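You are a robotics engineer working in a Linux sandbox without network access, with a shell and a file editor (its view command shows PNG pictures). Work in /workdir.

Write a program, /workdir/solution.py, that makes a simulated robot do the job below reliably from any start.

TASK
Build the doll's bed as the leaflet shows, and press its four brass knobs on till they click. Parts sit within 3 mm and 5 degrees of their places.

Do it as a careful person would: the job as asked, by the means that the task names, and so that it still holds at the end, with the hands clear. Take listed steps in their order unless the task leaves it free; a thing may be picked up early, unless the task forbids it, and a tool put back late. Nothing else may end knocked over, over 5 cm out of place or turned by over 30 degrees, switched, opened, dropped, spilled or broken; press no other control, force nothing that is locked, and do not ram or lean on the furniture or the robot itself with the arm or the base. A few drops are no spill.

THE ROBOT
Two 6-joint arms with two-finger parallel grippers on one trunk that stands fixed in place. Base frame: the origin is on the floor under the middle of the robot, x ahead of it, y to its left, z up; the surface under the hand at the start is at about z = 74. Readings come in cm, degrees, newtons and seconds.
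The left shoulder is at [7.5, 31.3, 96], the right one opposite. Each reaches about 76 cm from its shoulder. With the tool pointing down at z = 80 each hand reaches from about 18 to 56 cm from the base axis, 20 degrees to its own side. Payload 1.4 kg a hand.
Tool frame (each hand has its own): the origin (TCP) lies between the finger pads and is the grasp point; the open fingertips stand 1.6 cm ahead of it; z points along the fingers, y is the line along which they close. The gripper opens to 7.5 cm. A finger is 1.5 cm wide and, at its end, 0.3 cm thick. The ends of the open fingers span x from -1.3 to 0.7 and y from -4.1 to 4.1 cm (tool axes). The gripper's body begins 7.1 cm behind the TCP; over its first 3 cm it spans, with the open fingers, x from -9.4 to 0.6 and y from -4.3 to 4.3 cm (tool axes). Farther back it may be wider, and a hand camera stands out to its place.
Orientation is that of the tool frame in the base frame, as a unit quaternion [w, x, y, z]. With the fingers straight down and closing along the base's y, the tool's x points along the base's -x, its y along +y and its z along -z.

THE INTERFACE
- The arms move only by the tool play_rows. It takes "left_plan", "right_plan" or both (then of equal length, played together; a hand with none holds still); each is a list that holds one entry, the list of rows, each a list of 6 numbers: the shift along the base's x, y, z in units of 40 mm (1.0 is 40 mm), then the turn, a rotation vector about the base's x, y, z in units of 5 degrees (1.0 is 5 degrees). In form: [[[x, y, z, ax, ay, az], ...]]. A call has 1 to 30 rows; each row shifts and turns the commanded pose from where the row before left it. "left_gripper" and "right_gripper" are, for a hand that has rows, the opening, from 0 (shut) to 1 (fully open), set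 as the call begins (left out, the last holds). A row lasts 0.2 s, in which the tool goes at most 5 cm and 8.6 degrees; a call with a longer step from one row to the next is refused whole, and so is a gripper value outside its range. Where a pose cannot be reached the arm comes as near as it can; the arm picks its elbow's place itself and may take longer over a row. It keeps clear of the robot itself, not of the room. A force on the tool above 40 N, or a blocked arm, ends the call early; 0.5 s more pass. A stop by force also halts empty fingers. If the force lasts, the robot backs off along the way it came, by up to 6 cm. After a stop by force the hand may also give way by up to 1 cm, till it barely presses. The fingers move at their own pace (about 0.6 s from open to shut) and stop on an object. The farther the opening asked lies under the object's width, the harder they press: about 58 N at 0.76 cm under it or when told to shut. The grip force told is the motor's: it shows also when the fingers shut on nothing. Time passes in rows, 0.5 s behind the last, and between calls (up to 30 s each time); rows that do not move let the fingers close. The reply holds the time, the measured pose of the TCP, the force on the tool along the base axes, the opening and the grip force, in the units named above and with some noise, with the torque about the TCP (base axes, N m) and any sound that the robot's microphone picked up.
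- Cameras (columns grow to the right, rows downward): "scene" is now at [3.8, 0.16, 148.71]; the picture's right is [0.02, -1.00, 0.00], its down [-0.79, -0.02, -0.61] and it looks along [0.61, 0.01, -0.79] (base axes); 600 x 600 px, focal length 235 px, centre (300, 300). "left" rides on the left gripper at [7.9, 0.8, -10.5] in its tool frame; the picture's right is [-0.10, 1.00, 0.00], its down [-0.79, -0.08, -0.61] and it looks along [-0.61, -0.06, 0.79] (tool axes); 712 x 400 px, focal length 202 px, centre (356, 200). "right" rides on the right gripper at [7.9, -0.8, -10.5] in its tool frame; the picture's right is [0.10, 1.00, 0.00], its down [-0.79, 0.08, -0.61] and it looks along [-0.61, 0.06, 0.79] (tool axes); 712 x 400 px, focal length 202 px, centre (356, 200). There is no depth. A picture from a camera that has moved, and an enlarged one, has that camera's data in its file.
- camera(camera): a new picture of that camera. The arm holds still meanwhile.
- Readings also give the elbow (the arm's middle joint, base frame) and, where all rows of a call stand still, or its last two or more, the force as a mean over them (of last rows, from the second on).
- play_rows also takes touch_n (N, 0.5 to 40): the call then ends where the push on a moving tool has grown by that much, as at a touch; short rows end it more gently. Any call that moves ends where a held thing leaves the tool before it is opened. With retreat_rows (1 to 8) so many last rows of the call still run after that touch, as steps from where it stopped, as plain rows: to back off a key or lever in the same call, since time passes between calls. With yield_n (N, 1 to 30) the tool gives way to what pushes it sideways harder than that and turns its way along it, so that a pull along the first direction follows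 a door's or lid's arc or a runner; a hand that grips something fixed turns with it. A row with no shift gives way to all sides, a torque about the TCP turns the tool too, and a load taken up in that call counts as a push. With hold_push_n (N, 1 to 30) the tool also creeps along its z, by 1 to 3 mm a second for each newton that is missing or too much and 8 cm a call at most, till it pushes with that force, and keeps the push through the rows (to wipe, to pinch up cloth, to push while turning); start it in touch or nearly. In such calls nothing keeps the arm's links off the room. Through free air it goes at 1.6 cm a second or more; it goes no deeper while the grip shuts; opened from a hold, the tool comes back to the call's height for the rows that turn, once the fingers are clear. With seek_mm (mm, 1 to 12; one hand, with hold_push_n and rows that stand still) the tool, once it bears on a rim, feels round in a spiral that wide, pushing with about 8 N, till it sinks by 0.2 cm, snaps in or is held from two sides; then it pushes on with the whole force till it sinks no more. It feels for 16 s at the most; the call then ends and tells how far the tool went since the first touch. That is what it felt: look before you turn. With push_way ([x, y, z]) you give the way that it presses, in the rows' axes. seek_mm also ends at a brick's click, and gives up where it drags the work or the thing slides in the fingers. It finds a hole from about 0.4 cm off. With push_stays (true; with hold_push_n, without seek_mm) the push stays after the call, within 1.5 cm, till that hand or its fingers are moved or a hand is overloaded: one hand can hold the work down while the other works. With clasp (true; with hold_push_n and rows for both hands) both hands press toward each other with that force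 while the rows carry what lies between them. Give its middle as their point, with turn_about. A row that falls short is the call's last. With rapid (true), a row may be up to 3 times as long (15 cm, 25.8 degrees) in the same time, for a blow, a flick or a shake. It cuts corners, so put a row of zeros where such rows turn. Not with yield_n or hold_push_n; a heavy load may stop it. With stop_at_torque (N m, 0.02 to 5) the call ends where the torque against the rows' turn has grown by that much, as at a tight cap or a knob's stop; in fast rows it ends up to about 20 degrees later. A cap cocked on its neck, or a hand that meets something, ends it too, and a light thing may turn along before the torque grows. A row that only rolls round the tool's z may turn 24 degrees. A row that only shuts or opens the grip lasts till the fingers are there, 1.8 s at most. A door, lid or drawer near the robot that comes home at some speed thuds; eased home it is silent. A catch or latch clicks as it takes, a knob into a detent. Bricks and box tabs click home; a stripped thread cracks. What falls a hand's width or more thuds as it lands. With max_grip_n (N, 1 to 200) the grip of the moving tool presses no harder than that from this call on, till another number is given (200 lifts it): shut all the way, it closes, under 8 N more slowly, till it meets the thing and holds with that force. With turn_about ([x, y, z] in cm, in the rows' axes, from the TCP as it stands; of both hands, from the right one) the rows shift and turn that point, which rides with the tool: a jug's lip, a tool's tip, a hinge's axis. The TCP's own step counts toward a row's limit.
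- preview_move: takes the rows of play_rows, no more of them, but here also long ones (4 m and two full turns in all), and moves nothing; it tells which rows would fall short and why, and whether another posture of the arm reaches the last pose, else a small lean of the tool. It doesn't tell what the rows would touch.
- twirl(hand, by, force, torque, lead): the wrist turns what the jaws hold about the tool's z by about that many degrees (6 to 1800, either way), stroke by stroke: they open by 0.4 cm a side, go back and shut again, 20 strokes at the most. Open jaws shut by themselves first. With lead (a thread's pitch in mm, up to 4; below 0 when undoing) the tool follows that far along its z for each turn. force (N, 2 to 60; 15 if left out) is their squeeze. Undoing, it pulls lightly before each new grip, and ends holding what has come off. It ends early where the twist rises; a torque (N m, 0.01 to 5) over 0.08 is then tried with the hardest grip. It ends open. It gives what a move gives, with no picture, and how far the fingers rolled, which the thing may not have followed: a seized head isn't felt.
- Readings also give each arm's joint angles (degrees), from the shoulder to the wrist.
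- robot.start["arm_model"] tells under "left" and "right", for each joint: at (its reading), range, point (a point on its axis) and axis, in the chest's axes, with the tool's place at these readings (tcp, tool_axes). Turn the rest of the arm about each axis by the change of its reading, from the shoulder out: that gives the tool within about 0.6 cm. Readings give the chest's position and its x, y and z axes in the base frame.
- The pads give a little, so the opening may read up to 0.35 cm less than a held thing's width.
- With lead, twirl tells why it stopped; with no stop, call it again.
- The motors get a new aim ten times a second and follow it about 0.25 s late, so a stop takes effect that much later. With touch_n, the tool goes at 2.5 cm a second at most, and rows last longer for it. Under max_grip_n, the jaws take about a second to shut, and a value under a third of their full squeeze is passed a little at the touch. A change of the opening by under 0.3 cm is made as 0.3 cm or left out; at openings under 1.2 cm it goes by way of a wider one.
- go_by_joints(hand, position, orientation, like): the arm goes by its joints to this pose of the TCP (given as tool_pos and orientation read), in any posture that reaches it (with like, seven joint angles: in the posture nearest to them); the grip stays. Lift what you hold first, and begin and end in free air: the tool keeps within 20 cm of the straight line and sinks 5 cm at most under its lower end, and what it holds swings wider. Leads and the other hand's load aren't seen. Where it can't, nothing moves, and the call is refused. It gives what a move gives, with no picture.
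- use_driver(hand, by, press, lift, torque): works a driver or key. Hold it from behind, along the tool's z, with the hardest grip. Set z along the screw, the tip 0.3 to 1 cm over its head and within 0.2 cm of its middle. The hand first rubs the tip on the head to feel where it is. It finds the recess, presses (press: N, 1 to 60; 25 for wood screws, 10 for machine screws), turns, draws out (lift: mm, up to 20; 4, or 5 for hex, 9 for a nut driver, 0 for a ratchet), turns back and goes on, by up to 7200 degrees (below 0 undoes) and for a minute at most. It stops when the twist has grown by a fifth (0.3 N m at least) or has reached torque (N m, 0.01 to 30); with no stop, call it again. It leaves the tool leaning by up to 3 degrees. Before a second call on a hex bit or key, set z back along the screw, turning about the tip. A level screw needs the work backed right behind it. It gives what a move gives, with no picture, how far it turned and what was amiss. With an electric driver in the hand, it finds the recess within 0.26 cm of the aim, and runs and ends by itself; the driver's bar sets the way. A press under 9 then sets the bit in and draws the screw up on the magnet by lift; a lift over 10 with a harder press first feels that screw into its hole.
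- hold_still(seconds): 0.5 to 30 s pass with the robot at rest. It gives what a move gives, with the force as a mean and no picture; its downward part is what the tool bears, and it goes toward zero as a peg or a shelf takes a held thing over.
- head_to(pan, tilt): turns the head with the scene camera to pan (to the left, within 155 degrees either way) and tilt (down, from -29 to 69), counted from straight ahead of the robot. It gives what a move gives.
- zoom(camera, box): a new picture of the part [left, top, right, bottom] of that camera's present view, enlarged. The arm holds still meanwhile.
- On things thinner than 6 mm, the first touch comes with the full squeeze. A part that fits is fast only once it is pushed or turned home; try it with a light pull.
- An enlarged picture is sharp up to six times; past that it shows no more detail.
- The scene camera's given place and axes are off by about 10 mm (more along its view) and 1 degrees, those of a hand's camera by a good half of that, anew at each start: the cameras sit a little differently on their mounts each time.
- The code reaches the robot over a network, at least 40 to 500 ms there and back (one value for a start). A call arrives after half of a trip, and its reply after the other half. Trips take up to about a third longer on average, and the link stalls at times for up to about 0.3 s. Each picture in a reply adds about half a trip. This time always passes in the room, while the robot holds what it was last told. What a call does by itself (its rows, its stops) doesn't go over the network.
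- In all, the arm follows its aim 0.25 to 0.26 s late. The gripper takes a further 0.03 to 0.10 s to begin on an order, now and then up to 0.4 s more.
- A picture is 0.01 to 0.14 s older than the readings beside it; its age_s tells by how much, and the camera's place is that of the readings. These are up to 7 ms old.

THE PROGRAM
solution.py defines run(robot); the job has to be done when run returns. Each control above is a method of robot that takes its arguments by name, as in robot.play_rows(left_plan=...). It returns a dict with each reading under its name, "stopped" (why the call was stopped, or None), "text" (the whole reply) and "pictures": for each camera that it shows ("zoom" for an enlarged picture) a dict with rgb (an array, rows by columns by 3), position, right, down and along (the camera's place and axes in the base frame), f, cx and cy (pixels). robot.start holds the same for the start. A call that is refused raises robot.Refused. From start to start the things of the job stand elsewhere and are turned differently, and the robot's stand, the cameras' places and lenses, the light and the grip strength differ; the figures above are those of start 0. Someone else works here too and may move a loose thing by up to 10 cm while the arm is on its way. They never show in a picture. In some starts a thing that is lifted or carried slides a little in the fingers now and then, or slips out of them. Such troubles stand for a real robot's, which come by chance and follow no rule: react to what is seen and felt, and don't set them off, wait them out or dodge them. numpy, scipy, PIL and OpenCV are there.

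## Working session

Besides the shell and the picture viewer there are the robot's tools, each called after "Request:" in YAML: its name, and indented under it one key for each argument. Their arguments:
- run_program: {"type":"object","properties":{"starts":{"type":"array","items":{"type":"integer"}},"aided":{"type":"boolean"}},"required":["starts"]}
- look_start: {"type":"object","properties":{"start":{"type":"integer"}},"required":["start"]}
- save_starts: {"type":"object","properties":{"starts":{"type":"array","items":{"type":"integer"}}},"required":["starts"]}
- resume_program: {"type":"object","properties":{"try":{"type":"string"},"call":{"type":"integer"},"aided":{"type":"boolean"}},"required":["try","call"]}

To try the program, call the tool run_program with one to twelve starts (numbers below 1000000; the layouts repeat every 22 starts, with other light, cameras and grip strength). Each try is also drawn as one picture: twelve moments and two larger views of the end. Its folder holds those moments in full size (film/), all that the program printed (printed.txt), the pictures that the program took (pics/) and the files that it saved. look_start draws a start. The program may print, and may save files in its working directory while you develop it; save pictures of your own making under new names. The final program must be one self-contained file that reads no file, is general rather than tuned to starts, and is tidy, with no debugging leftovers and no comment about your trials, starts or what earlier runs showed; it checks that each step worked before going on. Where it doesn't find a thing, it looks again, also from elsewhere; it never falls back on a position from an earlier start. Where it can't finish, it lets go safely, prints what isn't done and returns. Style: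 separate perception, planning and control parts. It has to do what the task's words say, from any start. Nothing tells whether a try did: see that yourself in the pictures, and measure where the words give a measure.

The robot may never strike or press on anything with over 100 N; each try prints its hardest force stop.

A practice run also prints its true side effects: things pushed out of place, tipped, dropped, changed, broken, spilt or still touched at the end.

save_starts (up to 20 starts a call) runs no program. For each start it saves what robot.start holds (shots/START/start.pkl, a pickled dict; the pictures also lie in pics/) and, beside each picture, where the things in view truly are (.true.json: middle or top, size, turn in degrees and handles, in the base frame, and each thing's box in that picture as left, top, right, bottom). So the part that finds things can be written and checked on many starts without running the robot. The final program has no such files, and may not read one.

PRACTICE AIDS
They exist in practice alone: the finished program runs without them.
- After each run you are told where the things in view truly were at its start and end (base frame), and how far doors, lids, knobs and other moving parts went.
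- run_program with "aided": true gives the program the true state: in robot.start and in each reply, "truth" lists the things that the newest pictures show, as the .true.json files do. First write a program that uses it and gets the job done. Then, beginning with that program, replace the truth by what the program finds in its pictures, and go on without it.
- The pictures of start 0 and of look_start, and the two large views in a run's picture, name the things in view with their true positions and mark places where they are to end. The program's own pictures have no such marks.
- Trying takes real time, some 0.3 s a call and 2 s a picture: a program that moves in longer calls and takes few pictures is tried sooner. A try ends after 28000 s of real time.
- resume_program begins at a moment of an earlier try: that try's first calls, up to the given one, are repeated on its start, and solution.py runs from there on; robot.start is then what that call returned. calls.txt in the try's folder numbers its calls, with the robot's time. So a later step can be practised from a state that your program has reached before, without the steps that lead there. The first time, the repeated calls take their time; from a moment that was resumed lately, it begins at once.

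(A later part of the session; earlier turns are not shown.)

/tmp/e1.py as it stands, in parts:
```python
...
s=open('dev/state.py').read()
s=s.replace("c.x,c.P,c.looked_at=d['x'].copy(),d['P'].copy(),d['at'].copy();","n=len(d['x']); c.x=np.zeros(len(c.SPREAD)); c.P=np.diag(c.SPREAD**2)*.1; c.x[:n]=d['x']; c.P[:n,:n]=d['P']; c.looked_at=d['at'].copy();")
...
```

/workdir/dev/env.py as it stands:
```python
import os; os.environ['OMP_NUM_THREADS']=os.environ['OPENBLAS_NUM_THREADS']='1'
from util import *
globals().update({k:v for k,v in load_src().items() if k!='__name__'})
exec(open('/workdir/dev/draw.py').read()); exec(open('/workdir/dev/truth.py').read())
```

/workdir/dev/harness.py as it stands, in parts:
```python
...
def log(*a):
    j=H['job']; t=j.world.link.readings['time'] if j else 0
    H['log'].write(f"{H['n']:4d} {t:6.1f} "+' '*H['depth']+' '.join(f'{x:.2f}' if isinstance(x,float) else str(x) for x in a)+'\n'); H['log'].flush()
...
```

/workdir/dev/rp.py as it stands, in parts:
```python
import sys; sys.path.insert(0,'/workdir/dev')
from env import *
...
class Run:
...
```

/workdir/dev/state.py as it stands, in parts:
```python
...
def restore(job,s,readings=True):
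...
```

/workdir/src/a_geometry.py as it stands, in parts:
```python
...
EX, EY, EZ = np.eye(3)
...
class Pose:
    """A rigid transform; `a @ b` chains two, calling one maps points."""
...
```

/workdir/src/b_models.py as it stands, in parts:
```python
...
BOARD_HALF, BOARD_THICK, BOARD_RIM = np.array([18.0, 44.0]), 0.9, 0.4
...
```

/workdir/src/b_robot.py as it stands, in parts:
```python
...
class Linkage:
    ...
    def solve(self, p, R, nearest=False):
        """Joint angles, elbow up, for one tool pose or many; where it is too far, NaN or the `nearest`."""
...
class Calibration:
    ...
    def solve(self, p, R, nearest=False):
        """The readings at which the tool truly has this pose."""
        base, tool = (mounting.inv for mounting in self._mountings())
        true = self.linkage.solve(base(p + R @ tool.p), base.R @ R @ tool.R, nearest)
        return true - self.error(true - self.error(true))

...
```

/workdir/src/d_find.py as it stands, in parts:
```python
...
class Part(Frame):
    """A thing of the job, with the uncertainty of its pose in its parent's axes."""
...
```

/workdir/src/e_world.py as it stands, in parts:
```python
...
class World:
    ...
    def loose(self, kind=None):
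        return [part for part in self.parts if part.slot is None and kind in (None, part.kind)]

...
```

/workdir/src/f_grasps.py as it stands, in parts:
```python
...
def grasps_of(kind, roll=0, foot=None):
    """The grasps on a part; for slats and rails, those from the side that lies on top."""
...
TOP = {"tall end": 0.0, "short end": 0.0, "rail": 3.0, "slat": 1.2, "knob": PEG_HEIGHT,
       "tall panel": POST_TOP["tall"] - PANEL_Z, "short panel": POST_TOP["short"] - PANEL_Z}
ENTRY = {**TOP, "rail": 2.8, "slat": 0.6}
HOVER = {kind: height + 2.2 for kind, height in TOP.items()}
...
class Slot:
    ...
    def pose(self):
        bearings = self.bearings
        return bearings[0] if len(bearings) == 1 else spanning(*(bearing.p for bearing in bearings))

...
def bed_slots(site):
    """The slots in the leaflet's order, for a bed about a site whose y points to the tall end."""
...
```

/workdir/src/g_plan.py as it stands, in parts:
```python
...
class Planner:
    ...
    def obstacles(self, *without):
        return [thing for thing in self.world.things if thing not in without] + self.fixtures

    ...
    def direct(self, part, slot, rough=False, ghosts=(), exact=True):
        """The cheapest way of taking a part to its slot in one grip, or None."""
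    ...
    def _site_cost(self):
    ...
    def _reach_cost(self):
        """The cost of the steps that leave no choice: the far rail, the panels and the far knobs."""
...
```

```bash
cd /workdir && cat > /tmp/a.py <<'EOF'
import sys; sys.path.insert(0,'/workdir/dev')
from rp import *
np.set_printoptions(precision=1,suppress=True,linewidth=200)
r=Run('042_start112'); st=[x for x in r.R if x['t']=='step' and x['n']>=106]
print([ (x['n'],x['state']['readings']['right_width']) for x in st[:4]])
r=Run('042_start125'); J=r.job; P=J.planner; W=J.world
st=[x for x in r.R if x['t']=='step']
for x in (st[0],[y for y in st if y['n']==519][0]):
    restore(J,x['state']); panel=W.loose('tall panel')[0]; slot=P.slots[9]; print(x['n'],panel.pose.p,panel.pose.yaw,slot.name,slot.pose.p,slot.pose.yaw)
    ghosts=P.ghosts(P.slots[:2])
    print('direct',(c:=P.direct(panel,slot,ghosts=ghosts)) and (c.cost,c.arm.side))
    G=grasps_of('tall panel')
    for arm in W.arms:
        picks=P.picks(panel,arm,G,P.obstacles()+ghosts)
        puts=P.picks(Part('tall panel',slot.pose),arm,G,P.obstacles(panel)+ghosts,HOVER['tall panel'])
        nm=lambda g:(G.index(g)//11,(-45,-30,-15,0,15,30,42,52,62,72,82)[G.index(g)%11])
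        print(arm.side,'picks',[(nm(g),round(c,1)) for c,g,_ in picks])
        print(arm.side,'puts',[(nm(g),round(c,1)) for c,g,_ in puts])
print(HOVER)
EOF
python /tmp/a.py; sed -n 128,298p src/f_grasps.py
```

```text
[(106, 1.5), (111, 1.5), (130, 1.5), (135, 1.5)]
17 [ 48.5 -47.3  75.5] -179.84508782300395 tall panel [41.4 18.3 82.4] -0.021604961716335837
direct (np.float64(3.620455635764697), 'right')
left picks []
left puts [((0, 30), np.float64(0.2)), ((1, 30), np.float64(0.4)), ((2, 30), np.float64(0.4)), ((0, 15), np.float64(0.5)), ((1, 15), np.float64(0.5)), ((0, 42), np.float64(0.5)), ((1, 42), np.float64(0.6)), ((2, 42), np.float64(0.6)), ((2, 15), np.float64(0.7)), ((3, 15), np.float64(0.7)), ((3, 30), np.float64(0.7)), ((4, 30), np.float64(0.7)), ((0, 52), np.float64(0.8)), ((1, 52), np.float64(0.9)), ((2, 52), np.float64(0.9)), ((3, 42), np.float64(0.9)), ((4, 42), np.float64(1.0)), ((0, 62), np.float64(1.1)), ((4, 15), np.float64(1.1)), ((1, 62), np.float64(1.3)), ((3, 62), np.float64(1.9)), ((3, 52), np.float64(1.9)), ((0, 72), np.float64(1.9)), ((2, 62), np.float64(2.0)), ((1, 72), np.float64(2.3))]
right picks [((0, 15), np.float64(0.5)), ((1, 15), np.float64(0.5)), ((2, 15), np.float64(0.6)), ((0, 30), np.float64(0.7)), ((1, 30), np.float64(0.7)), ((3, 15), np.float64(0.8)), ((2, 30), np.float64(0.8)), ((0, 42), np.float64(0.9)), ((1, 42), np.float64(1.0)), ((3, 30), np.float64(1.0)), ((2, 42), np.float64(1.1)), ((4, 30), np.float64(1.2)), ((0, 52), np.float64(1.2)), ((4, 15), np.float64(1.3)), ((1, 52), np.float64(1.3)), ((3, 42), np.float64(1.3)), ((3, 0), np.float64(1.3)), ((2, 52), np.float64(1.4)), ((4, 42), np.float64(1.5)), ((0, 62), np.float64(1.6)), ((3, 52), np.float64(1.6)), ((1, 62), np.float64(1.7)), ((2, 62), np.float64(1.7)), ((4, 52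), np.float64(1.8)), ((3, 62), np.float64(2.0)), ((1, 72), np.float64(2.1)), ((3, 72), np.float64(2.4)), ((0, 72), np.float64(2.9))]
right puts [((1, 72), np.float64(3.1)), ((3, 72), np.float64(3.1))]
519 [ 48.6 -47.3  75.5] -179.95469408479136 tall panel [41.3 18.7 82.4] -0.5483987007570615
direct None
left picks []
left puts [((0, 30), np.float64(0.2)), ((1, 30), np.float64(0.4)), ((2, 30), np.float64(0.4)), ((0, 42), np.float64(0.5)), ((0, 15), np.float64(0.5)), ((1, 15), np.float64(0.5)), ((1, 42), np.float64(0.6)), ((2, 42), np.float64(0.6)), ((3, 30), np.float64(0.7)), ((4, 30), np.float64(0.7)), ((2, 15), np.float64(0.7)), ((3, 15), np.float64(0.7)), ((0, 52), np.float64(0.8)), ((1, 52), np.float64(0.9)), ((2, 52), np.float64(0.9)), ((3, 42), np.float64(0.9)), ((4, 42), np.float64(1.0)), ((0, 62), np.float64(1.1)), ((4, 15), np.float64(1.2)), ((1, 62), np.float64(1.2)), ((0, 72), np.float64(1.9)), ((2, 62), np.float64(2.0)), ((3, 62), np.float64(2.2)), ((1, 72), np.float64(2.3)), ((3, 52), np.float64(2.6)), ((3, 72), np.float64(2.8))]
right picks [((0, 15), np.float64(0.5)), ((1, 15), np.float64(0.5)), ((2, 15), np.float64(0.6)), ((0, 30), np.float64(0.7)), ((1, 30), np.float64(0.7)), ((3, 15), np.float64(0.8)), ((2, 30), np.float64(0.8)), ((0, 42), np.float64(0.9)), ((1, 42), np.float64(1.0)), ((3, 30), np.float64(1.0)), ((2, 42), np.float64(1.1)), ((4, 30), np.float64(1.2)), ((0, 52), np.float64(1.2)), ((1, 52), np.float64(1.3)), ((3, 42), np.float64(1.3)), ((4, 15), np.float64(1.3)), ((3, 0), np.float64(1.4)), ((2, 52), np.float64(1.4)), ((4, 42), np.float64(1.5)), ((0, 62), np.float64(1.6)), ((3, 52), np.float64(1.6)), ((1, 62), np.float64(1.7)), ((2, 62), np.float64(1.7)), ((4, 52), np.float64(1.7)), ((3, 62), np.float64(2.0)), ((1, 72), np.float64(2.1)), ((3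, 72), np.float64(2.4)), ((0, 72), np.float64(2.9))]
right puts []
{'tall end': 2.2, 'short end': 2.2, 'rail': 5.2, 'slat': 3.4000000000000004, 'knob': 2.9000000000000004, 'tall panel': 11.309999999999999, 'short panel': 7.3100000000000005}

def spanning(a, b):
    """The level pose midway between two points, with x from the first to the second."""
    return flat_pose(*(a + b) / 2, np.degrees(np.arctan2(b[1] - a[1], b[0] - a[0])))


# Heights over its seat at which a part could first touch the bed, and at which it enters its joint.
TOP = {"tall end": 0.0, "short end": 0.0, "rail": 3.0, "slat": 1.2, "knob": PEG_HEIGHT,
       "tall panel": POST_TOP["tall"] - PANEL_Z, "short panel": POST_TOP["short"] - PANEL_Z}
ENTRY = {**TOP, "rail": 2.8, "slat": 0.6}
HOVER = {kind: height + 2.2 for kind, height in TOP.items()}

# How far the corners of a part that counts as seated may be off, along its axes.
SEATED = {"tall end": (1.0, 1.0, 0.3), "short end": (0.8, 0.3, 0.3), "rail": (0.3, 0.35, 0.35),
          "slat": (0.3, 0.3, 0.35), "knob": (0.4, 0.4, 0.55), **dict.fromkeys(PANELS, (0.4, 0.45, 0.4))}


def key_points(*rows):
    """Rows of a point and its tolerances along the same axes; a point off the middle has a twin."""
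    rows = np.array([(*point, *tolerance) for point, tolerance in rows], float)
    return np.vstack([rows, (rows * (-1, -1, 1, 1, 1, 1))[rows[:, :2].any(1)]])


# What counts in lining up: the points that meet the joint, and one above them for the tilt.
FINGER_KEYS = key_points(((0, 1.5, 0.8), (0.2, 0.16, 0.18)), ((0, 0, -8), (0.6, 0.4, 9)))
JOINT_KEYS = {"tall end": key_points(((RAIL_X, 0, 0), (0.3, 0.08, 0.12)), ((0, 0, 7), (9, 0.2, 9))),
              "short end": key_points(((RAIL_X, 0, 0), (0.07, 0.06, 0.12)), ((0, 0, 7), (9, 0.15, 9))),
              "rail": key_points(((END_SPACING / 2, 0, 0), (0.09, 0.1, 0.17)), ((0, 0, 3), (9, 0.15, 9))),
              "slat": key_points(((5.1, 0, 0), (0.11, 0.1, 0.2)), ((0, 0, 3), (9, 0.17, 9))),
              "knob": key_points(((0, 0, -KNOB_MIDDLE), (0.05, 0.05, 0.17)), ((0, 0, 3), (0.25, 0.25, 9))),
              **{kind: key_points(((7.8, 0, 0), (0.1, 0.04, 0.18)), ((0, 0, 10), (9, 0.3, 9))) for kind in PANELS}}


def joint_points(kind, pose):
    """The points at which a part at this pose meets its joint."""
    keys = JOINT_KEYS[kind]
    return pose(keys[keys[:, 5] < 1, :3])


class Slot:
    """One place in the bed: a point of the part that carries it, or the span between those of two."""

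    def __init__(self, name, kind, supports, offset):
        self.name, self.kind, self.supports, self.offset = name, kind, supports, offset
        self.part = None
        self.top, self.entry, self.hover = TOP[kind], ENTRY[kind], HOVER[kind]

    @property
    def actual(self):
        return self.pose if self.part is None else self.part.pose

    @property
    def bearings(self):
        return [support.actual @ self.offset for support in self.supports] or [self.offset]

    @property
    def pose(self):
        bearings = self.bearings
        return bearings[0] if len(bearings) == 1 else spanning(*(bearing.p for bearing in bearings))

    @property
    def gate(self):
        """The pose on its way down at which the part enters its joint."""
        return self.pose.shifted(EZ * self.entry)

    def gap_to(self, pose):
        return nearest_twin(self.kind, self.pose, pose).gap_to(pose)

    def vacate(self):
        part, self.part = self.part, None
        part.slot = None
        part.set_loose(part.pose)

    def stances(self, pose):
        """The ways in which a part that was let go at about this pose may rest here."""
        return [nearest_twin(self.kind, self.pose, pose)]

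    def guides(self, pose):
        """Whether a part at this pose lies in the slot, but has yet to be slid home."""
        return False

    def holds(self, pose):
        """Whether a part at this pose sits in the slot."""
        seat, corners = nearest_twin(self.kind, self.pose, pose), SOLIDS[self.kind].box()
        return bool(np.all(np.abs((pose(corners) - seat(corners)) @ seat.R) < SEATED[self.kind]))


Hitch = collections.namedtuple("Hitch", "joint axis side")


class RailSlot(Slot):
    """A rail may ride on an end's bar, till it is shunted along or across to where their notches meet."""

    RIDE = NOTCH_FLOOR - RAIL_Z

    def __init__(self, *arguments):
        super().__init__(*arguments)
        self.shunts = collections.Counter()

    @property
    def gate(self):
        """The rail aims at the short end, which is the lighter one to take along to the right spacing."""
        return Pose(self.bearings[0].p, self.pose.R) @ Pose((END_SPACING / 2, 0, self.entry))

    def upright(self, pose):
        """A rail's pose with the seat's facing, and turned about its teeth till it has no roll."""
        pose = nearest_twin(self.kind, pose, self.pose)
        return pose.turned(swing(pose.R[:, 1], unit(cross(EZ, pose.R[:, 0]))), pose(EZ * SLOT_FLOOR))

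    def _offsets(self, pose):
        """How far a rail's joints with the short and the tall end are from their seats."""
        joints = joint_points(self.kind, self.upright(pose))[::-1]
        return (joints - [bearing.p for bearing in self.bearings]) @ self.pose.R

    def stances(self, pose):
        offsets, stances = self._offsets(pose), [Pose()]
        for rides in np.array([(0, 1), (1, 0), (1, 1)]):
            short, tall = np.c_[np.full(2, offsets[:, 0].mean()), rides * offsets[:, 1], rides * self.RIDE]
            stances.append(Pose((short + tall) / 2, swing(EX, unit(tall - short + EX * END_SPACING))))
        return [nearest_twin(self.kind, self.pose @ stance, pose) for stance in stances]

    def guides(self, pose):
        return pose.tilt < 30 and bool(np.all(np.abs(self._offsets(pose) - EZ * self.RIDE / 2) < (2.5, 1.0, 1.2)))

    def hitch(self, pose, axes=(0, 1)):
        """How a rail is most likely off on the first bar that it rides on, or None; bevels guide it across."""
        wedged = abs(pose.R[2, 1]) > 0.12
        for joint, offset in enumerate(self._offsets(pose)):
            if offset[2] > (0.5 if wedged else self.RIDE - 0.35):
                return max((Hitch(joint, axis, side) for axis in axes for side in (-1, 1)),
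                           key=lambda way: way.side * offset[way.axis] - 0.08 * way.axis - 0.15 * self.shunts[way])
        return None

    def shunt(self, pose, hitch):
        """The shift that takes a rail from a hitch to a little past its seat; counts as a try."""
        self.shunts[hitch] += 1
        off = hitch.side * self._offsets(pose)[hitch.joint, hitch.axis]
        return -hitch.side * np.clip(off + 0.3, 0.3, 0.6) * self.pose.R[:, hitch.axis]


def skew(slot):
    """How far the part in a slot stands to one side of it."""
    return slot.pose.inv(slot.part.pose.p)[0]


def level_with_slot(part):
    """Where a part of the bed that was shifted comes down again."""
    return flat_pose(*part.pose.p[:2], part.slot.pose.p[2], part.pose.yaw)


def holder_slot(kind, pose):
    """The place in the holder from which a panel was taken."""
    slot = Slot("holder", kind, [], flat_pose(*pose.p, pose.yaw))
    slot.top = slot.entry = SOLIDS["holder"].high[2] - HOLDER_FLOOR
    slot.hover = slot.top + 2.2
    return slot


def bed_slots(site):
    """The slots in the leaflet's order, for a bed about a site whose y points to the tall end."""
    tall = Slot("tall end", "tall end", [], site @ Pose(EY * END_SPACING / 2))
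    short = Slot("short end", "short end", [tall], Pose(-EY * END_SPACING))
    ends = {"tall": tall, "short": short}
    rails = [RailSlot(f"{side} rail", "rail", [short, tall], Pose((x, 0, RAIL_Z)))
             for side, x in (("far", RAIL_X), ("near", -RAIL_X))]
    slats = [Slot(f"slat {k + 3}", "slat", rails[::-1], Pose((k * SLAT_PITCH, 0, SLAT_Z - RAIL_Z)))
             for k in (2, -2, 1, -1, 0)]
    panels = [Slot(f"{name} panel", f"{name} panel", [end], Pose(EZ * PANEL_Z)) for name, end in ends.items()]
    knobs = [Slot(f"{side} knob of the {name} end", "knob", [end], Pose((x, 0, POST_TOP[name] + KNOB_MIDDLE)))
             for side, x in (("far", PEG_X), ("near", -PEG_X)) for name, end in ends.items()]
    return [tall, short] + rails + slats + panels + knobs
```

```bash
cd /workdir && cat > /tmp/a.py <<'EOF'
import sys; sys.path.insert(0,'/workdir/dev')
from rp import *
np.set_printoptions(precision=1,suppress=True,linewidth=200)
r=Run('042_start125'); J=r.job; P=J.planner; W=J.world
st=[x for x in r.R if x['t']=='step']
x=[y for y in st if y['n']==519][0]
restore(J,x['state']); panel=W.loose('tall panel')[0]; slot=P.slots[9]
G=grasps_of('tall panel'); arm=W.arms[1]; print(arm.linkage.low,arm.linkage.high)
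for xi in (0,3):
  for li,l in enumerate((-45,-30,-15,0,15,30,42,52,62,72,82)):
    if l<30: continue
    t=slot.pose@G[xi*11+li].local
    print(xi,l,[arm.calibration.solve(t.p+EZ*h,t.R) for h in (0,11.3)])
restore(J,st[0]['state'])
board=W.board.pose
for y in np.arange(-26,26.1,1.5):
    P.slots=bed_slots(board@Pose((10.4-BOARD_HALF[0],y,0)))
    if max(abs(s.pose.p[1]) for s in P.slots[:2])<40: print(round(P.slots[0].pose.p[1],1),round(P._site_cost(),1),round(P._reach_cost(),1))
EOF
python /tmp/a.py; sed -n 1,222p src/b_robot.py | grep -n "def solve" -A48 | head -120
```

```text
[-148.  -88.   22.  -88.  -88. -118.] [173. 118. 175.  88.  88. 118.]
0 30 [array([nan, nan, nan, nan, nan, nan]), array([nan, nan, nan, nan, nan, nan])]
0 42 [array([nan, nan, nan, nan, nan, nan]), array([nan, nan, nan, nan, nan, nan])]
0 52 [array([nan, nan, nan, nan, nan, nan]), array([nan, nan, nan, nan, nan, nan])]
0 62 [array([65.3, 61.9, 36.5, 44.7, 52.9, 45. ]), array([nan, nan, nan, nan, nan, nan])]
0 72 [array([67.1, 55.2, 57. , 19.6, 60.9, 36.2]), array([nan, nan, nan, nan, nan, nan])]
0 82 [array([ 68.5,  53.9,  70.4, -10.2,  67.2,  20.5]), array([68.3, 47.8, 55.4, 10.7, 67. , 20.3])]
3 30 [array([nan, nan, nan, nan, nan, nan]), array([nan, nan, nan, nan, nan, nan])]
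3 42 [array([nan, nan, nan, nan, nan, nan]), array([nan, nan, nan, nan, nan, nan])]
3 52 [array([nan, nan, nan, nan, nan, nan]), array([nan, nan, nan, nan, nan, nan])]
3 62 [array([69.2, 56.9, 46.3, 44.3, 55.2, 50.4]), array([nan, nan, nan, nan, nan, nan])]
3 72 [array([71.1, 52.4, 62. , 22.6, 63.8, 42.1]), array([70.9, 54.1, 33.1, 49.6, 63.7, 41.8])]
3 82 [array([72.6, 51.3, 75. , -7.7, 70.9, 25.4]), array([72.4, 44.6, 60.9, 12.9, 70.7, 25.1])]
-11.7 241.0 63.3
-10.2 206.2 4.8
-8.7 90.2 4.9
-7.2 40.8 5.6
-5.7 37.5 6.7
-4.2 34.2 6.9
-2.7 31.2 7.6
-1.2 30.4 7.5
0.3 31.5 7.5
1.8 34.7 6.4
3.3 37.9 5.7
4.8 42.4 5.1
6.3 44.5 5.4
7.8 45.0 5.7
9.3 43.1 5.2
10.8 40.5 5.0
12.3 38.5 5.1
13.8 36.3 5.6
15.3 33.0 6.0
16.8 30.0 6.7
18.3 28.0 8.1
19.8 25.4 64.3
21.3 24.4 64.6
22.8 23.4 65.5
24.3 24.6 67.2
25.8 25.9 65.8
27.3 26.7 64.6
123:    def solve(self, p, R, nearest=False):
124-        """Joint angles, elbow up, for one tool pose or many; where it is too far, NaN or the `nearest`."""
125-        wrist = p - R @ self.LINKS[5] - self.base
126-        heading = np.degrees(np.arctan2(wrist[..., 1], wrist[..., 0]))
127-        R = spin(2, -heading) @ R
128-        side = -np.arcsin(np.clip(R[..., 1, 2], -1, 1))
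129-        roll = np.arctan2(R[..., 1, 0], R[..., 1, 1])
130-        pitch = (np.arctan2(R[..., 0, 2], R[..., 2, 2]) + 1) % (2 * np.pi) - 1
131-        out = np.hypot(wrist[..., 0], wrist[..., 1]) - self.LINKS[0, 0] - self.LINKS[3, 2] * np.sin(pitch)
132-        up = wrist[..., 2] - self.LINKS[3, 2] * np.cos(pitch)
133-        upper, fore = norm(self.LINKS[1]), norm(self.LINKS[2])
134-        cosine = (out ** 2 + up ** 2 - upper ** 2 - fore ** 2) / (2 * upper * fore)
135-        bend = np.arccos(np.clip(cosine, -1, 0.978) if nearest else np.where(np.abs(cosine) <= 1, cosine, np.nan))
136-        shoulder = np.arctan2(out, up) - np.arctan2(fore * np.sin(bend), upper + fore * np.cos(bend))
137-        elbow = bend - np.arctan2(self.LINKS[2, 0], self.LINKS[2, 2])
138-        rest = np.degrees([shoulder, elbow, pitch - shoulder - elbow, side, roll])
139-        return np.stack([heading, *rest], -1)
140-
141-    def room(self, q):
142-        """Degrees left to the nearest joint limit."""
143-        return np.nan_to_num(np.minimum(q - self.low, self.high - q), nan=-99).min(-1)
144-
145-
146-class Calibration:
147-    """Tracks how far an arm truly stands from its readings, as a Kalman filter.
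148-
149-    The state holds six joint offsets, the sag of four joints under the arm's weight, a shift of
150-    the base, six joint errors that hold only near the pose of the last look, a tilt of the base,
151-    and a shift and a tilt of the tool on the wrist.
152-    """
153-
154-    SPREAD = np.r_[np.full(6, 2.0), np.full(4, 0.7), 1.4, 1.4, 0.4, 0.2, 0.15, 0.15, 0.3, 0.3, 0.3,
155-                   0.3, 1.0, 0.1, 0.1, 0.3, 0.5, 0.5]
156-    DRIFT = 0.012
157-    NEAR = 70.0
158-    LOCAL = slice(13, 19)
159-
160-    def __init__(self, linkage):
161-        self.linkage = linkage
162-        self.x = np.zeros(len(self.SPREAD))
163-        self.P = np.diag(self.SPREAD ** 2)
164-        self.looked_at = np.zeros(6)
165-
166-    def _kept(self, q):
167-        return np.exp(-np.linalg.norm(q - self.looked_at, axis=-1) / self.NEAR)
168-
169-    def error(self, q):
170-        """True joint angles less the read ones."""
171-        error = self.x[:6] + self._kept(q)[..., None] * self.x[self.LOCAL]
--
190:    def solve(self, p, R, nearest=False):
191-        """The readings at which the tool truly has this pose."""
192-        base, tool = (mounting.inv for mounting in self._mountings())
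193-        true = self.linkage.solve(base(p + R @ tool.p), base.R @ R @ tool.R, nearest)
194-        return true - self.error(true - self.error(true))
195-
196-    def _predict(self, q):
197-        kept, scale = self._kept(q), np.ones(len(self.x))
198-        scale[self.LOCAL] = kept
199-        fresh = np.full(len(self.x), self.DRIFT ** 2 * (1 - kept))
200-        fresh[self.LOCAL] = self.SPREAD[self.LOCAL] ** 2 * (1 - kept ** 2 + 0.03)
201-        J, tool, level = self.linkage.jacobian(q + self.error(q)), self.pose(q), np.eye(2, 3)
202-        base_tilt = np.radians(np.c_[cross(level, tool.p - self.linkage.base), level].T)
203-        on_wrist = np.kron(np.diag([1, np.radians(1)]), tool.R)[:, :5]
204-        H = np.c_[J, J[:, 1:5] * self.linkage.levers(q), np.eye(6, 3), J, base_tilt, on_wrist]
205-        return self.x * scale, self.P * np.outer(scale, scale) + np.diag(fresh), H
206-
207-    def doubt(self, q):
208-        """Uncertainty of the tool's pose, as a basis for `Fit`."""
209-        _, P, H = self._predict(q)
210-        return np.linalg.cholesky(H @ P @ H.T + 1e-12 * np.eye(6))
211-
212-    def learn(self, q, pose, covariance):
213-        """Takes in a tool pose that was fitted within `doubt`, and the covariance that is left of it."""
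214-        expected = self.pose(q)
215-        x, P, H = self._predict(q)
216-        before = H @ P @ H.T
217-        gain = np.linalg.solve(before, H @ P).T
218-        self.x, self.looked_at = x, q.copy()
219-        for _ in range(2):
220-            self.x = self.x + gain @ expected.twist_to(pose)
221-            expected = self.pose(q)
222-        self.P = P - gain @ (before - covariance) @ gain.T
```

```bash
cd /workdir && for d in runs/042_*; do s=${d##*start}; [ $s = 112 -o $s = 125 ] && continue; echo "$s: $(grep -E 'SETBACK|EXC' $d/log.txt | awk '{n=$1; $1=$2=$3=""; printf "%s@%s;",$0,n}' | sed 's/  */ /g') sq$(grep -c SQUARE $d/log.txt) sh$(grep -c SHUNT $d/log.txt) ent$(grep -c 'ENTER False' $d/log.txt) thud$(grep -c thud $d/log.txt)"; done; python dev/press2.py '042_*' | awk '{n=split($0,a,/:\(/); printf "%s %s %s %s %d%s | ", $1,$2,$3,$4,n-2, (index($0,")S")?"S":"-") (index($0,")P")?"P":"")} END{print ""}' | fold -w 200
```

```text
110:  sq4 sh1 ent0 thud0
111:  the knob isn't where it was@20; the knob left the fingers@817; sq2 sh1 ent5 thud0
113:  the slat isn't where it was@35; sq3 sh2 ent0 thud0
115:  the slat isn't where it was@460; sq2 sh2 ent0 thud0
118:  something keeps the fingers from the knob@47; no knob was within reach@859; sq1 sh3 ent0 thud0
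123:  the slat isn't where it was@378; the slat isn't where it was@503; sq1 sh4 ent5 thud0
127:  the knob isn't where it was@31; the rail left the fingers@262; the knob left the fingers@885; sq1 sh3 ent1 thud0
128:  sq5 sh1 ent1 thud0
130:  the knob left the fingers@28; sq1 sh0 ent2 thud0
131:  sq5 sh1 ent2 thud0
10 far tall l20 1S | 10 far short r10 1S | 10 near tall l10 1S | 10 near short r10 1S | 11 far tall l27 1S | 11 far short r21 3S | 11 near tall l10 1S | 11 near short r10 3S | 13 far tall l27 2S | 13 
far short r27 1S | 13 near tall l15 1S | 13 near short r10 3S | 15 far tall l15 1S | 15 far short r15 1S | 15 near tall l10 3S | 15 near short r10 1S | 18 far tall r20 4S | 18 far short r11 1S | 18 ne
ar tall r9 1S | 18 near short r10 2S | 23 far tall r27 3S | 23 far short r10 3S | 23 near tall r9 1S | 23 near short r10 3S | 27 far tall l27 2S | 27 far short r20 2S | 27 near tall l10 3S | 27 near s
hort r10 3S | 28 far tall l20 3S | 28 far short r20 3S | 28 near tall l11 2S | 28 near short r10 1S | 30 far tall l21 1S | 30 far short r14 1S | 30 near tall l10 2S | 30 near short r10 4S | 31 far tal
l l26 6- | 31 far tall l26 3S | 31 far short r19 1S | 31 near tall l10 2S | 31 near short r10 2S | 
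```

```bash
cd /workdir && sed -n 120,321p src/c_fit.py
```

```text
        index = np.unique(key, return_index=True)[1]
        index = index[length[index] > 0.2]
        for other in others:
            if len(index):
                into = other.pose.inv
                grow = -0.015 if other is body else other.solid.veil
                index = index[~other.solid.hides((into @ pose)(self.points[index]), into(eye), grow)]
        self.points, self.tangents, self.lines = (a[index] for a in (self.points, self.tangents, self.lines))

    def image(self):
        """Pixels, unit normals in the picture, and foreshortening of the edge points."""
        pose = self.body.pose
        pixels, depth = self.view.project(pose(self.points))
        way = self.view.project(pose(self.points + 0.01 * self.tangents))[0] - pixels
        length = np.linalg.norm(way, axis=1) * depth / (0.01 * self.view.f)
        return pixels, unit(way)[:, ::-1] * (1, -1), length

    def motion(self, free):
        """Pixel motion of each point for a unit step of each unknown."""
        points, camera = self.body.pose(self.points), self.view.camera.pose
        local = camera.inv(points)
        columns = []
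        for frame, basis in free.items():
            sign = self.body.rides_on(frame) - self.view.camera.rides_on(frame)
            axes = np.eye(3) if frame.parent is None else frame.parent.pose.R
            shift, turn = (axes @ basis[:3]).T, (axes @ basis[3:]).T
            columns.append(sign * (shift + cross(turn[None], (points - frame.pose.p)[:, None])))
        move = np.concatenate(columns, 1) @ camera.R
        flat = local[:, None, :2] / local[:, None, 2:]
        return (move[..., :2] - flat * move[..., 2:]) * (self.view.f / local[:, 2, None, None])


def freedom(shift, turn):
    """Independent uncertainties of a pose: cm along, and degrees about, its parent's axes."""
    basis = np.diag(np.r_[np.broadcast_to(shift, 3), np.radians(np.broadcast_to(turn, 3))])
    return basis[:, basis.any(0)]


def on_table(shift, turn):
    return freedom((shift, shift, 0), (0, 0, turn))


class Fit:
    """Moves frames, each within its uncertainty, till the bodies' edges meet the pictures'."""

    POINT_ERROR, LINE_ERROR = 0.6, 0.3  # pixels
    MODEL_ERROR, MISMATCH, GRAIN = 0.02, 0.035, 0.035  # cm

    def __init__(self, views, bodies, free, screens=(), spacing=9):
        self.views, self.bodies, self.free, self.spacing = views, list(bodies), free, spacing
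        self.screens = self.bodies + [s for s in screens if s not in self.bodies]
        self.start = {frame: frame.local for frame in free}
        ends = np.cumsum([basis.shape[1] for basis in free.values()])
        self.slots = {f: slice(e - b.shape[1], e) for (f, b), e in zip(free.items(), ends)}
        self.x = np.zeros(ends[-1])
        self.covariance = np.eye(ends[-1])
        self.support = {}

    def set(self, x):
        self.x = x
        for frame, basis in self.free.items():
            twist, start = basis @ x[self.slots[frame]], self.start[frame]
            frame.local = Pose(start.p + twist[:3], rot_vec(twist[3:]) @ start.R)

    def search_for(self, frame, bodies, views=None):
        """Coarse search for one of the frames alone, by some of the bodies."""
        frame.local = self.start[frame]
        alone = Fit(views or self.views, bodies, {frame: self.free[frame]}, self.screens, self.spacing)
        alone.search(tries=300 * len(alone.x))
        self.x[self.slots[frame]] = alone.x

    def undo(self):
        self.set(np.zeros_like(self.x))

    def outlines(self, spacing):
        centres = np.array([s.pose(s.solid.centre) for s in self.screens])
        radii = np.array([s.solid.radius + s.solid.veil for s in self.screens])
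        found = []
        for view in self.views:
            rays = centres - view.camera.pose.p
            away = np.linalg.norm(rays, axis=1)
            spread = np.where(away > radii, np.arcsin(np.minimum(radii / away, 1)), np.pi)
            frame = unit(view.rays([(0, 0), view.size / 2, view.size]))
            field = np.arccos(frame @ frame[1] - 1e-9).max()
            for i, body in enumerate(self.bodies):
                if np.arccos(unit(rays[i]) @ frame[1] * 0.999999) < field + spread[i]:
                    apart = np.arccos(unit(rays) @ unit(rays[i]) * 0.999999)
                    before = (apart < spread + spread[i]) & (away - radii < away[i] + radii[i])
                    others = view.outside(self.screens[k] for k in np.flatnonzero(before))
                    found.append(Outline(view, body, others, spacing))
        return [outline for outline in found if len(outline.points) > 2]

    def search(self, tries=2500, most=260):
        """Coarse search for the best overlay within the uncertainties; returns its score."""
        random = np.random.default_rng(0)
        outlines = self.outlines(self.spacing)
        if not outlines:
            return 0.0
        sets = []
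        for outline in outlines:
            pixels, normals, _ = outline.image()
            pick = random.permutation(len(pixels))[:max(25, most // len(outlines))]
            angle = np.arctan2(normals[pick, 1], normals[pick, 0])
            bins = np.round(angle / np.pi * View.BINS).astype(int) % View.BINS
            sets.append((outline.view, pixels[pick], bins, outline.motion(self.free)[pick]))
        count = sum(len(pixels) for _, pixels, _, _ in sets)
        spread = sum(np.einsum("nka,nla->kl", m, m) for *_, m in sets) / count
        power, axes = np.linalg.eigh(spread)
        reach = np.sqrt(np.maximum(power, 1e-9))
        blur = max(1.5, reach.max() / 3.5)
        steps = (random.normal(size=(tries, len(reach))) * 1.2 * reach / np.hypot(reach, blur)) @ axes.T
        while True:
            score = -0.004 * np.sum((self.x + steps) ** 2, 1)
            for view, pixels, bins, motion in sets:
                own = np.sqrt(np.mean(np.sum(motion ** 2, (1, 2))) / reach.dot(reach))
                shrink = int(2 ** np.clip(np.round(np.log2(blur * own / 1.3 + 1e-9)), 0, 4))
                maps = view.edge_map(shrink)
                spots = [np.clip((pixels[:, a] + steps @ motion[..., a].T + 0.5) / shrink + 1,
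                                 0, maps.shape[2 - a] - 1).astype(np.int32) for a in (0, 1)]
                score = score + maps[bins, spots[1], spots[0]].sum(1) / count
            order = np.argsort(-score)
            if blur <= 1.5:
                self.set(self.x + steps[order[0]])
                return float(score[order[0]])
            wander = np.minimum(1.0 * blur / reach, 0.8)
            blur = max(1.5, blur / 1.6)
            parents = steps[order[(random.random(tries // 2) ** 2 * tries / 25).astype(int)]]
            steps = np.vstack([steps[order[:20]],
                               parents + (random.normal(size=parents.shape) * wander) @ axes.T])

    def _blur(self, scale):
        """By how many pixels an edge may miss its model and still count."""
        return np.hypot(0.6, self.MISMATCH * scale)

    def _measure(self, outlines, reach):
        """For all edge points: their motion, the edges near them, their lines, and pixels to the cm."""
        parts, lines = [], 0
        for outline in outlines:
            pixels, normals, _ = outline.image()
            scale = outline.view.f / outline.view.project(outline.body.pose(outline.points))[1]
            own = np.unique(outline.lines, return_inverse=True)[1]
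            blur = self._blur(np.median(scale))
            edges = outline.view.edges_across(pixels, normals, max(reach, 2.5 * blur), self.GRAIN * np.median(scale))
            parts.append((np.einsum("nka,na->nk", outline.motion(self.free), normals), *edges, own + lines, scale))
            lines += own.max() + 1
        return [np.concatenate(part) for part in zip(*parts)]

    def _solve(self, rows, offsets, like, lines, scale):
        """The least-squares step and its normal matrix; the points of a line share one error."""
        share = like.sum(1) + 1e-9
        rows = np.c_[rows, np.sum(like * offsets, 1) / share]
        weight = share / self.POINT_ERROR ** 2
        common = np.hypot(self.LINE_ERROR, self.MODEL_ERROR * scale)
        by_line = sparse.csr_matrix((weight * common, (lines, np.arange(len(lines)))))
        sums = by_line @ rows
        normal = rows.T @ (rows * weight[:, None]) - sums.T @ (sums / (1 + by_line @ common)[:, None])
        pull, normal = normal[:-1, -1] - self.x, normal[:-1, :-1] + np.eye(len(self.x))
        return np.linalg.solve(normal, pull), normal

    def refine(self, reaches=(8, 4)):
        """Least squares on the nearest edges; `support` then tells how well each body fits."""
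        self.support = {}
        for reach in reaches:
            outlines = self.outlines(self.spacing)
            if not outlines:
                return self
            rows, offsets, strength, lines, scale = self._measure(outlines, reach)
            step, blur = np.zeros_like(self.x), self._blur(scale)[:, None]
            for width in np.geomspace(reach / 2, reach / 8, 6):
                miss = offsets - (rows @ step)[:, None]
                like = strength * np.exp(-0.5 * miss ** 2 / (width ** 2 + blur ** 2))
                like /= like.sum(1, keepdims=True) + 0.25
                step, normal = self._solve(rows, offsets, like, lines, scale)
            self.set(self.x + step)
        self.covariance = np.linalg.inv(normal)
        hits = np.split(like.sum(1) / 0.8, np.cumsum([len(o.points) for o in outlines])[:-1])
        for outline, hit in zip(outlines, hits):
            self.support.setdefault(outline.body, []).extend(hit)
        return self

    def refine_best(self, starts, reaches):
        """Refines from each of several starts and keeps the best result; the earlier one wins a near tie."""
        results = []
        for k, x in enumerate(starts):
            self.set(x)
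            self.refine(reaches)
            results.append((self.quality() - 0.001 * k, self.x, self.covariance, self.support))
        _, x, self.covariance, self.support = max(results, key=first)
        self.set(x)
        return self

    def spread(self, frame):
        """Covariance of a frame's fitted shift and turn."""
        return self.free[frame] @ self.covariance[self.slots[frame], self.slots[frame]] @ self.free[frame].T

    def quality(self, body=None):
        """Share of a body's edge points (or of all) that lie on an edge in the pictures."""
        hits = [h for b, own in self.support.items() if body in (None, b) for h in own]
        return float(np.sum(hits) / (len(hits) + 4))

    def seen(self, body):
        return len(self.support.get(body, ()))
```

```bash
cd /workdir; ls; wc -l src/*.py; cp -r src bak/src_042; cat dev/cfg.json; cat dev/ed.py
```

```text
bak
dev
pics
runs
shots
solution.py
src
start0
   264 src/a_geometry.py
   117 src/b_models.py
   222 src/b_robot.py
   321 src/c_fit.py
   304 src/d_find.py
   323 src/e_world.py
   298 src/f_grasps.py
   466 src/g_plan.py
   198 src/h_drive.py
   415 src/i_hand.py
   268 src/j_job.py
  3196 total
{"setbacks":7,"limit":3000}
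def sub(f,a,b,n=1):
    s=open(f).read(); assert s.count(a)>=1,(f,a); assert n!=1 or s.count(a)==1,(f,a,s.count(a)); open(f,'w').write(s.replace(a,b))
def between(f,a,b,new):
    s=open(f).read(); assert s.count(a)==1,(f,a,s.count(a)); i=s.index(a); j=s.index(b,i) if b else len(s); open(f,'w').write(s[:i]+new+s[j:])
A,M,B,F,D,W,G,P,R,H,J=[f'/workdir/src/{n}.py' for n in 'a_geometry b_models b_robot c_fit d_find e_world f_grasps g_plan h_drive i_hand j_job'.split()]
```

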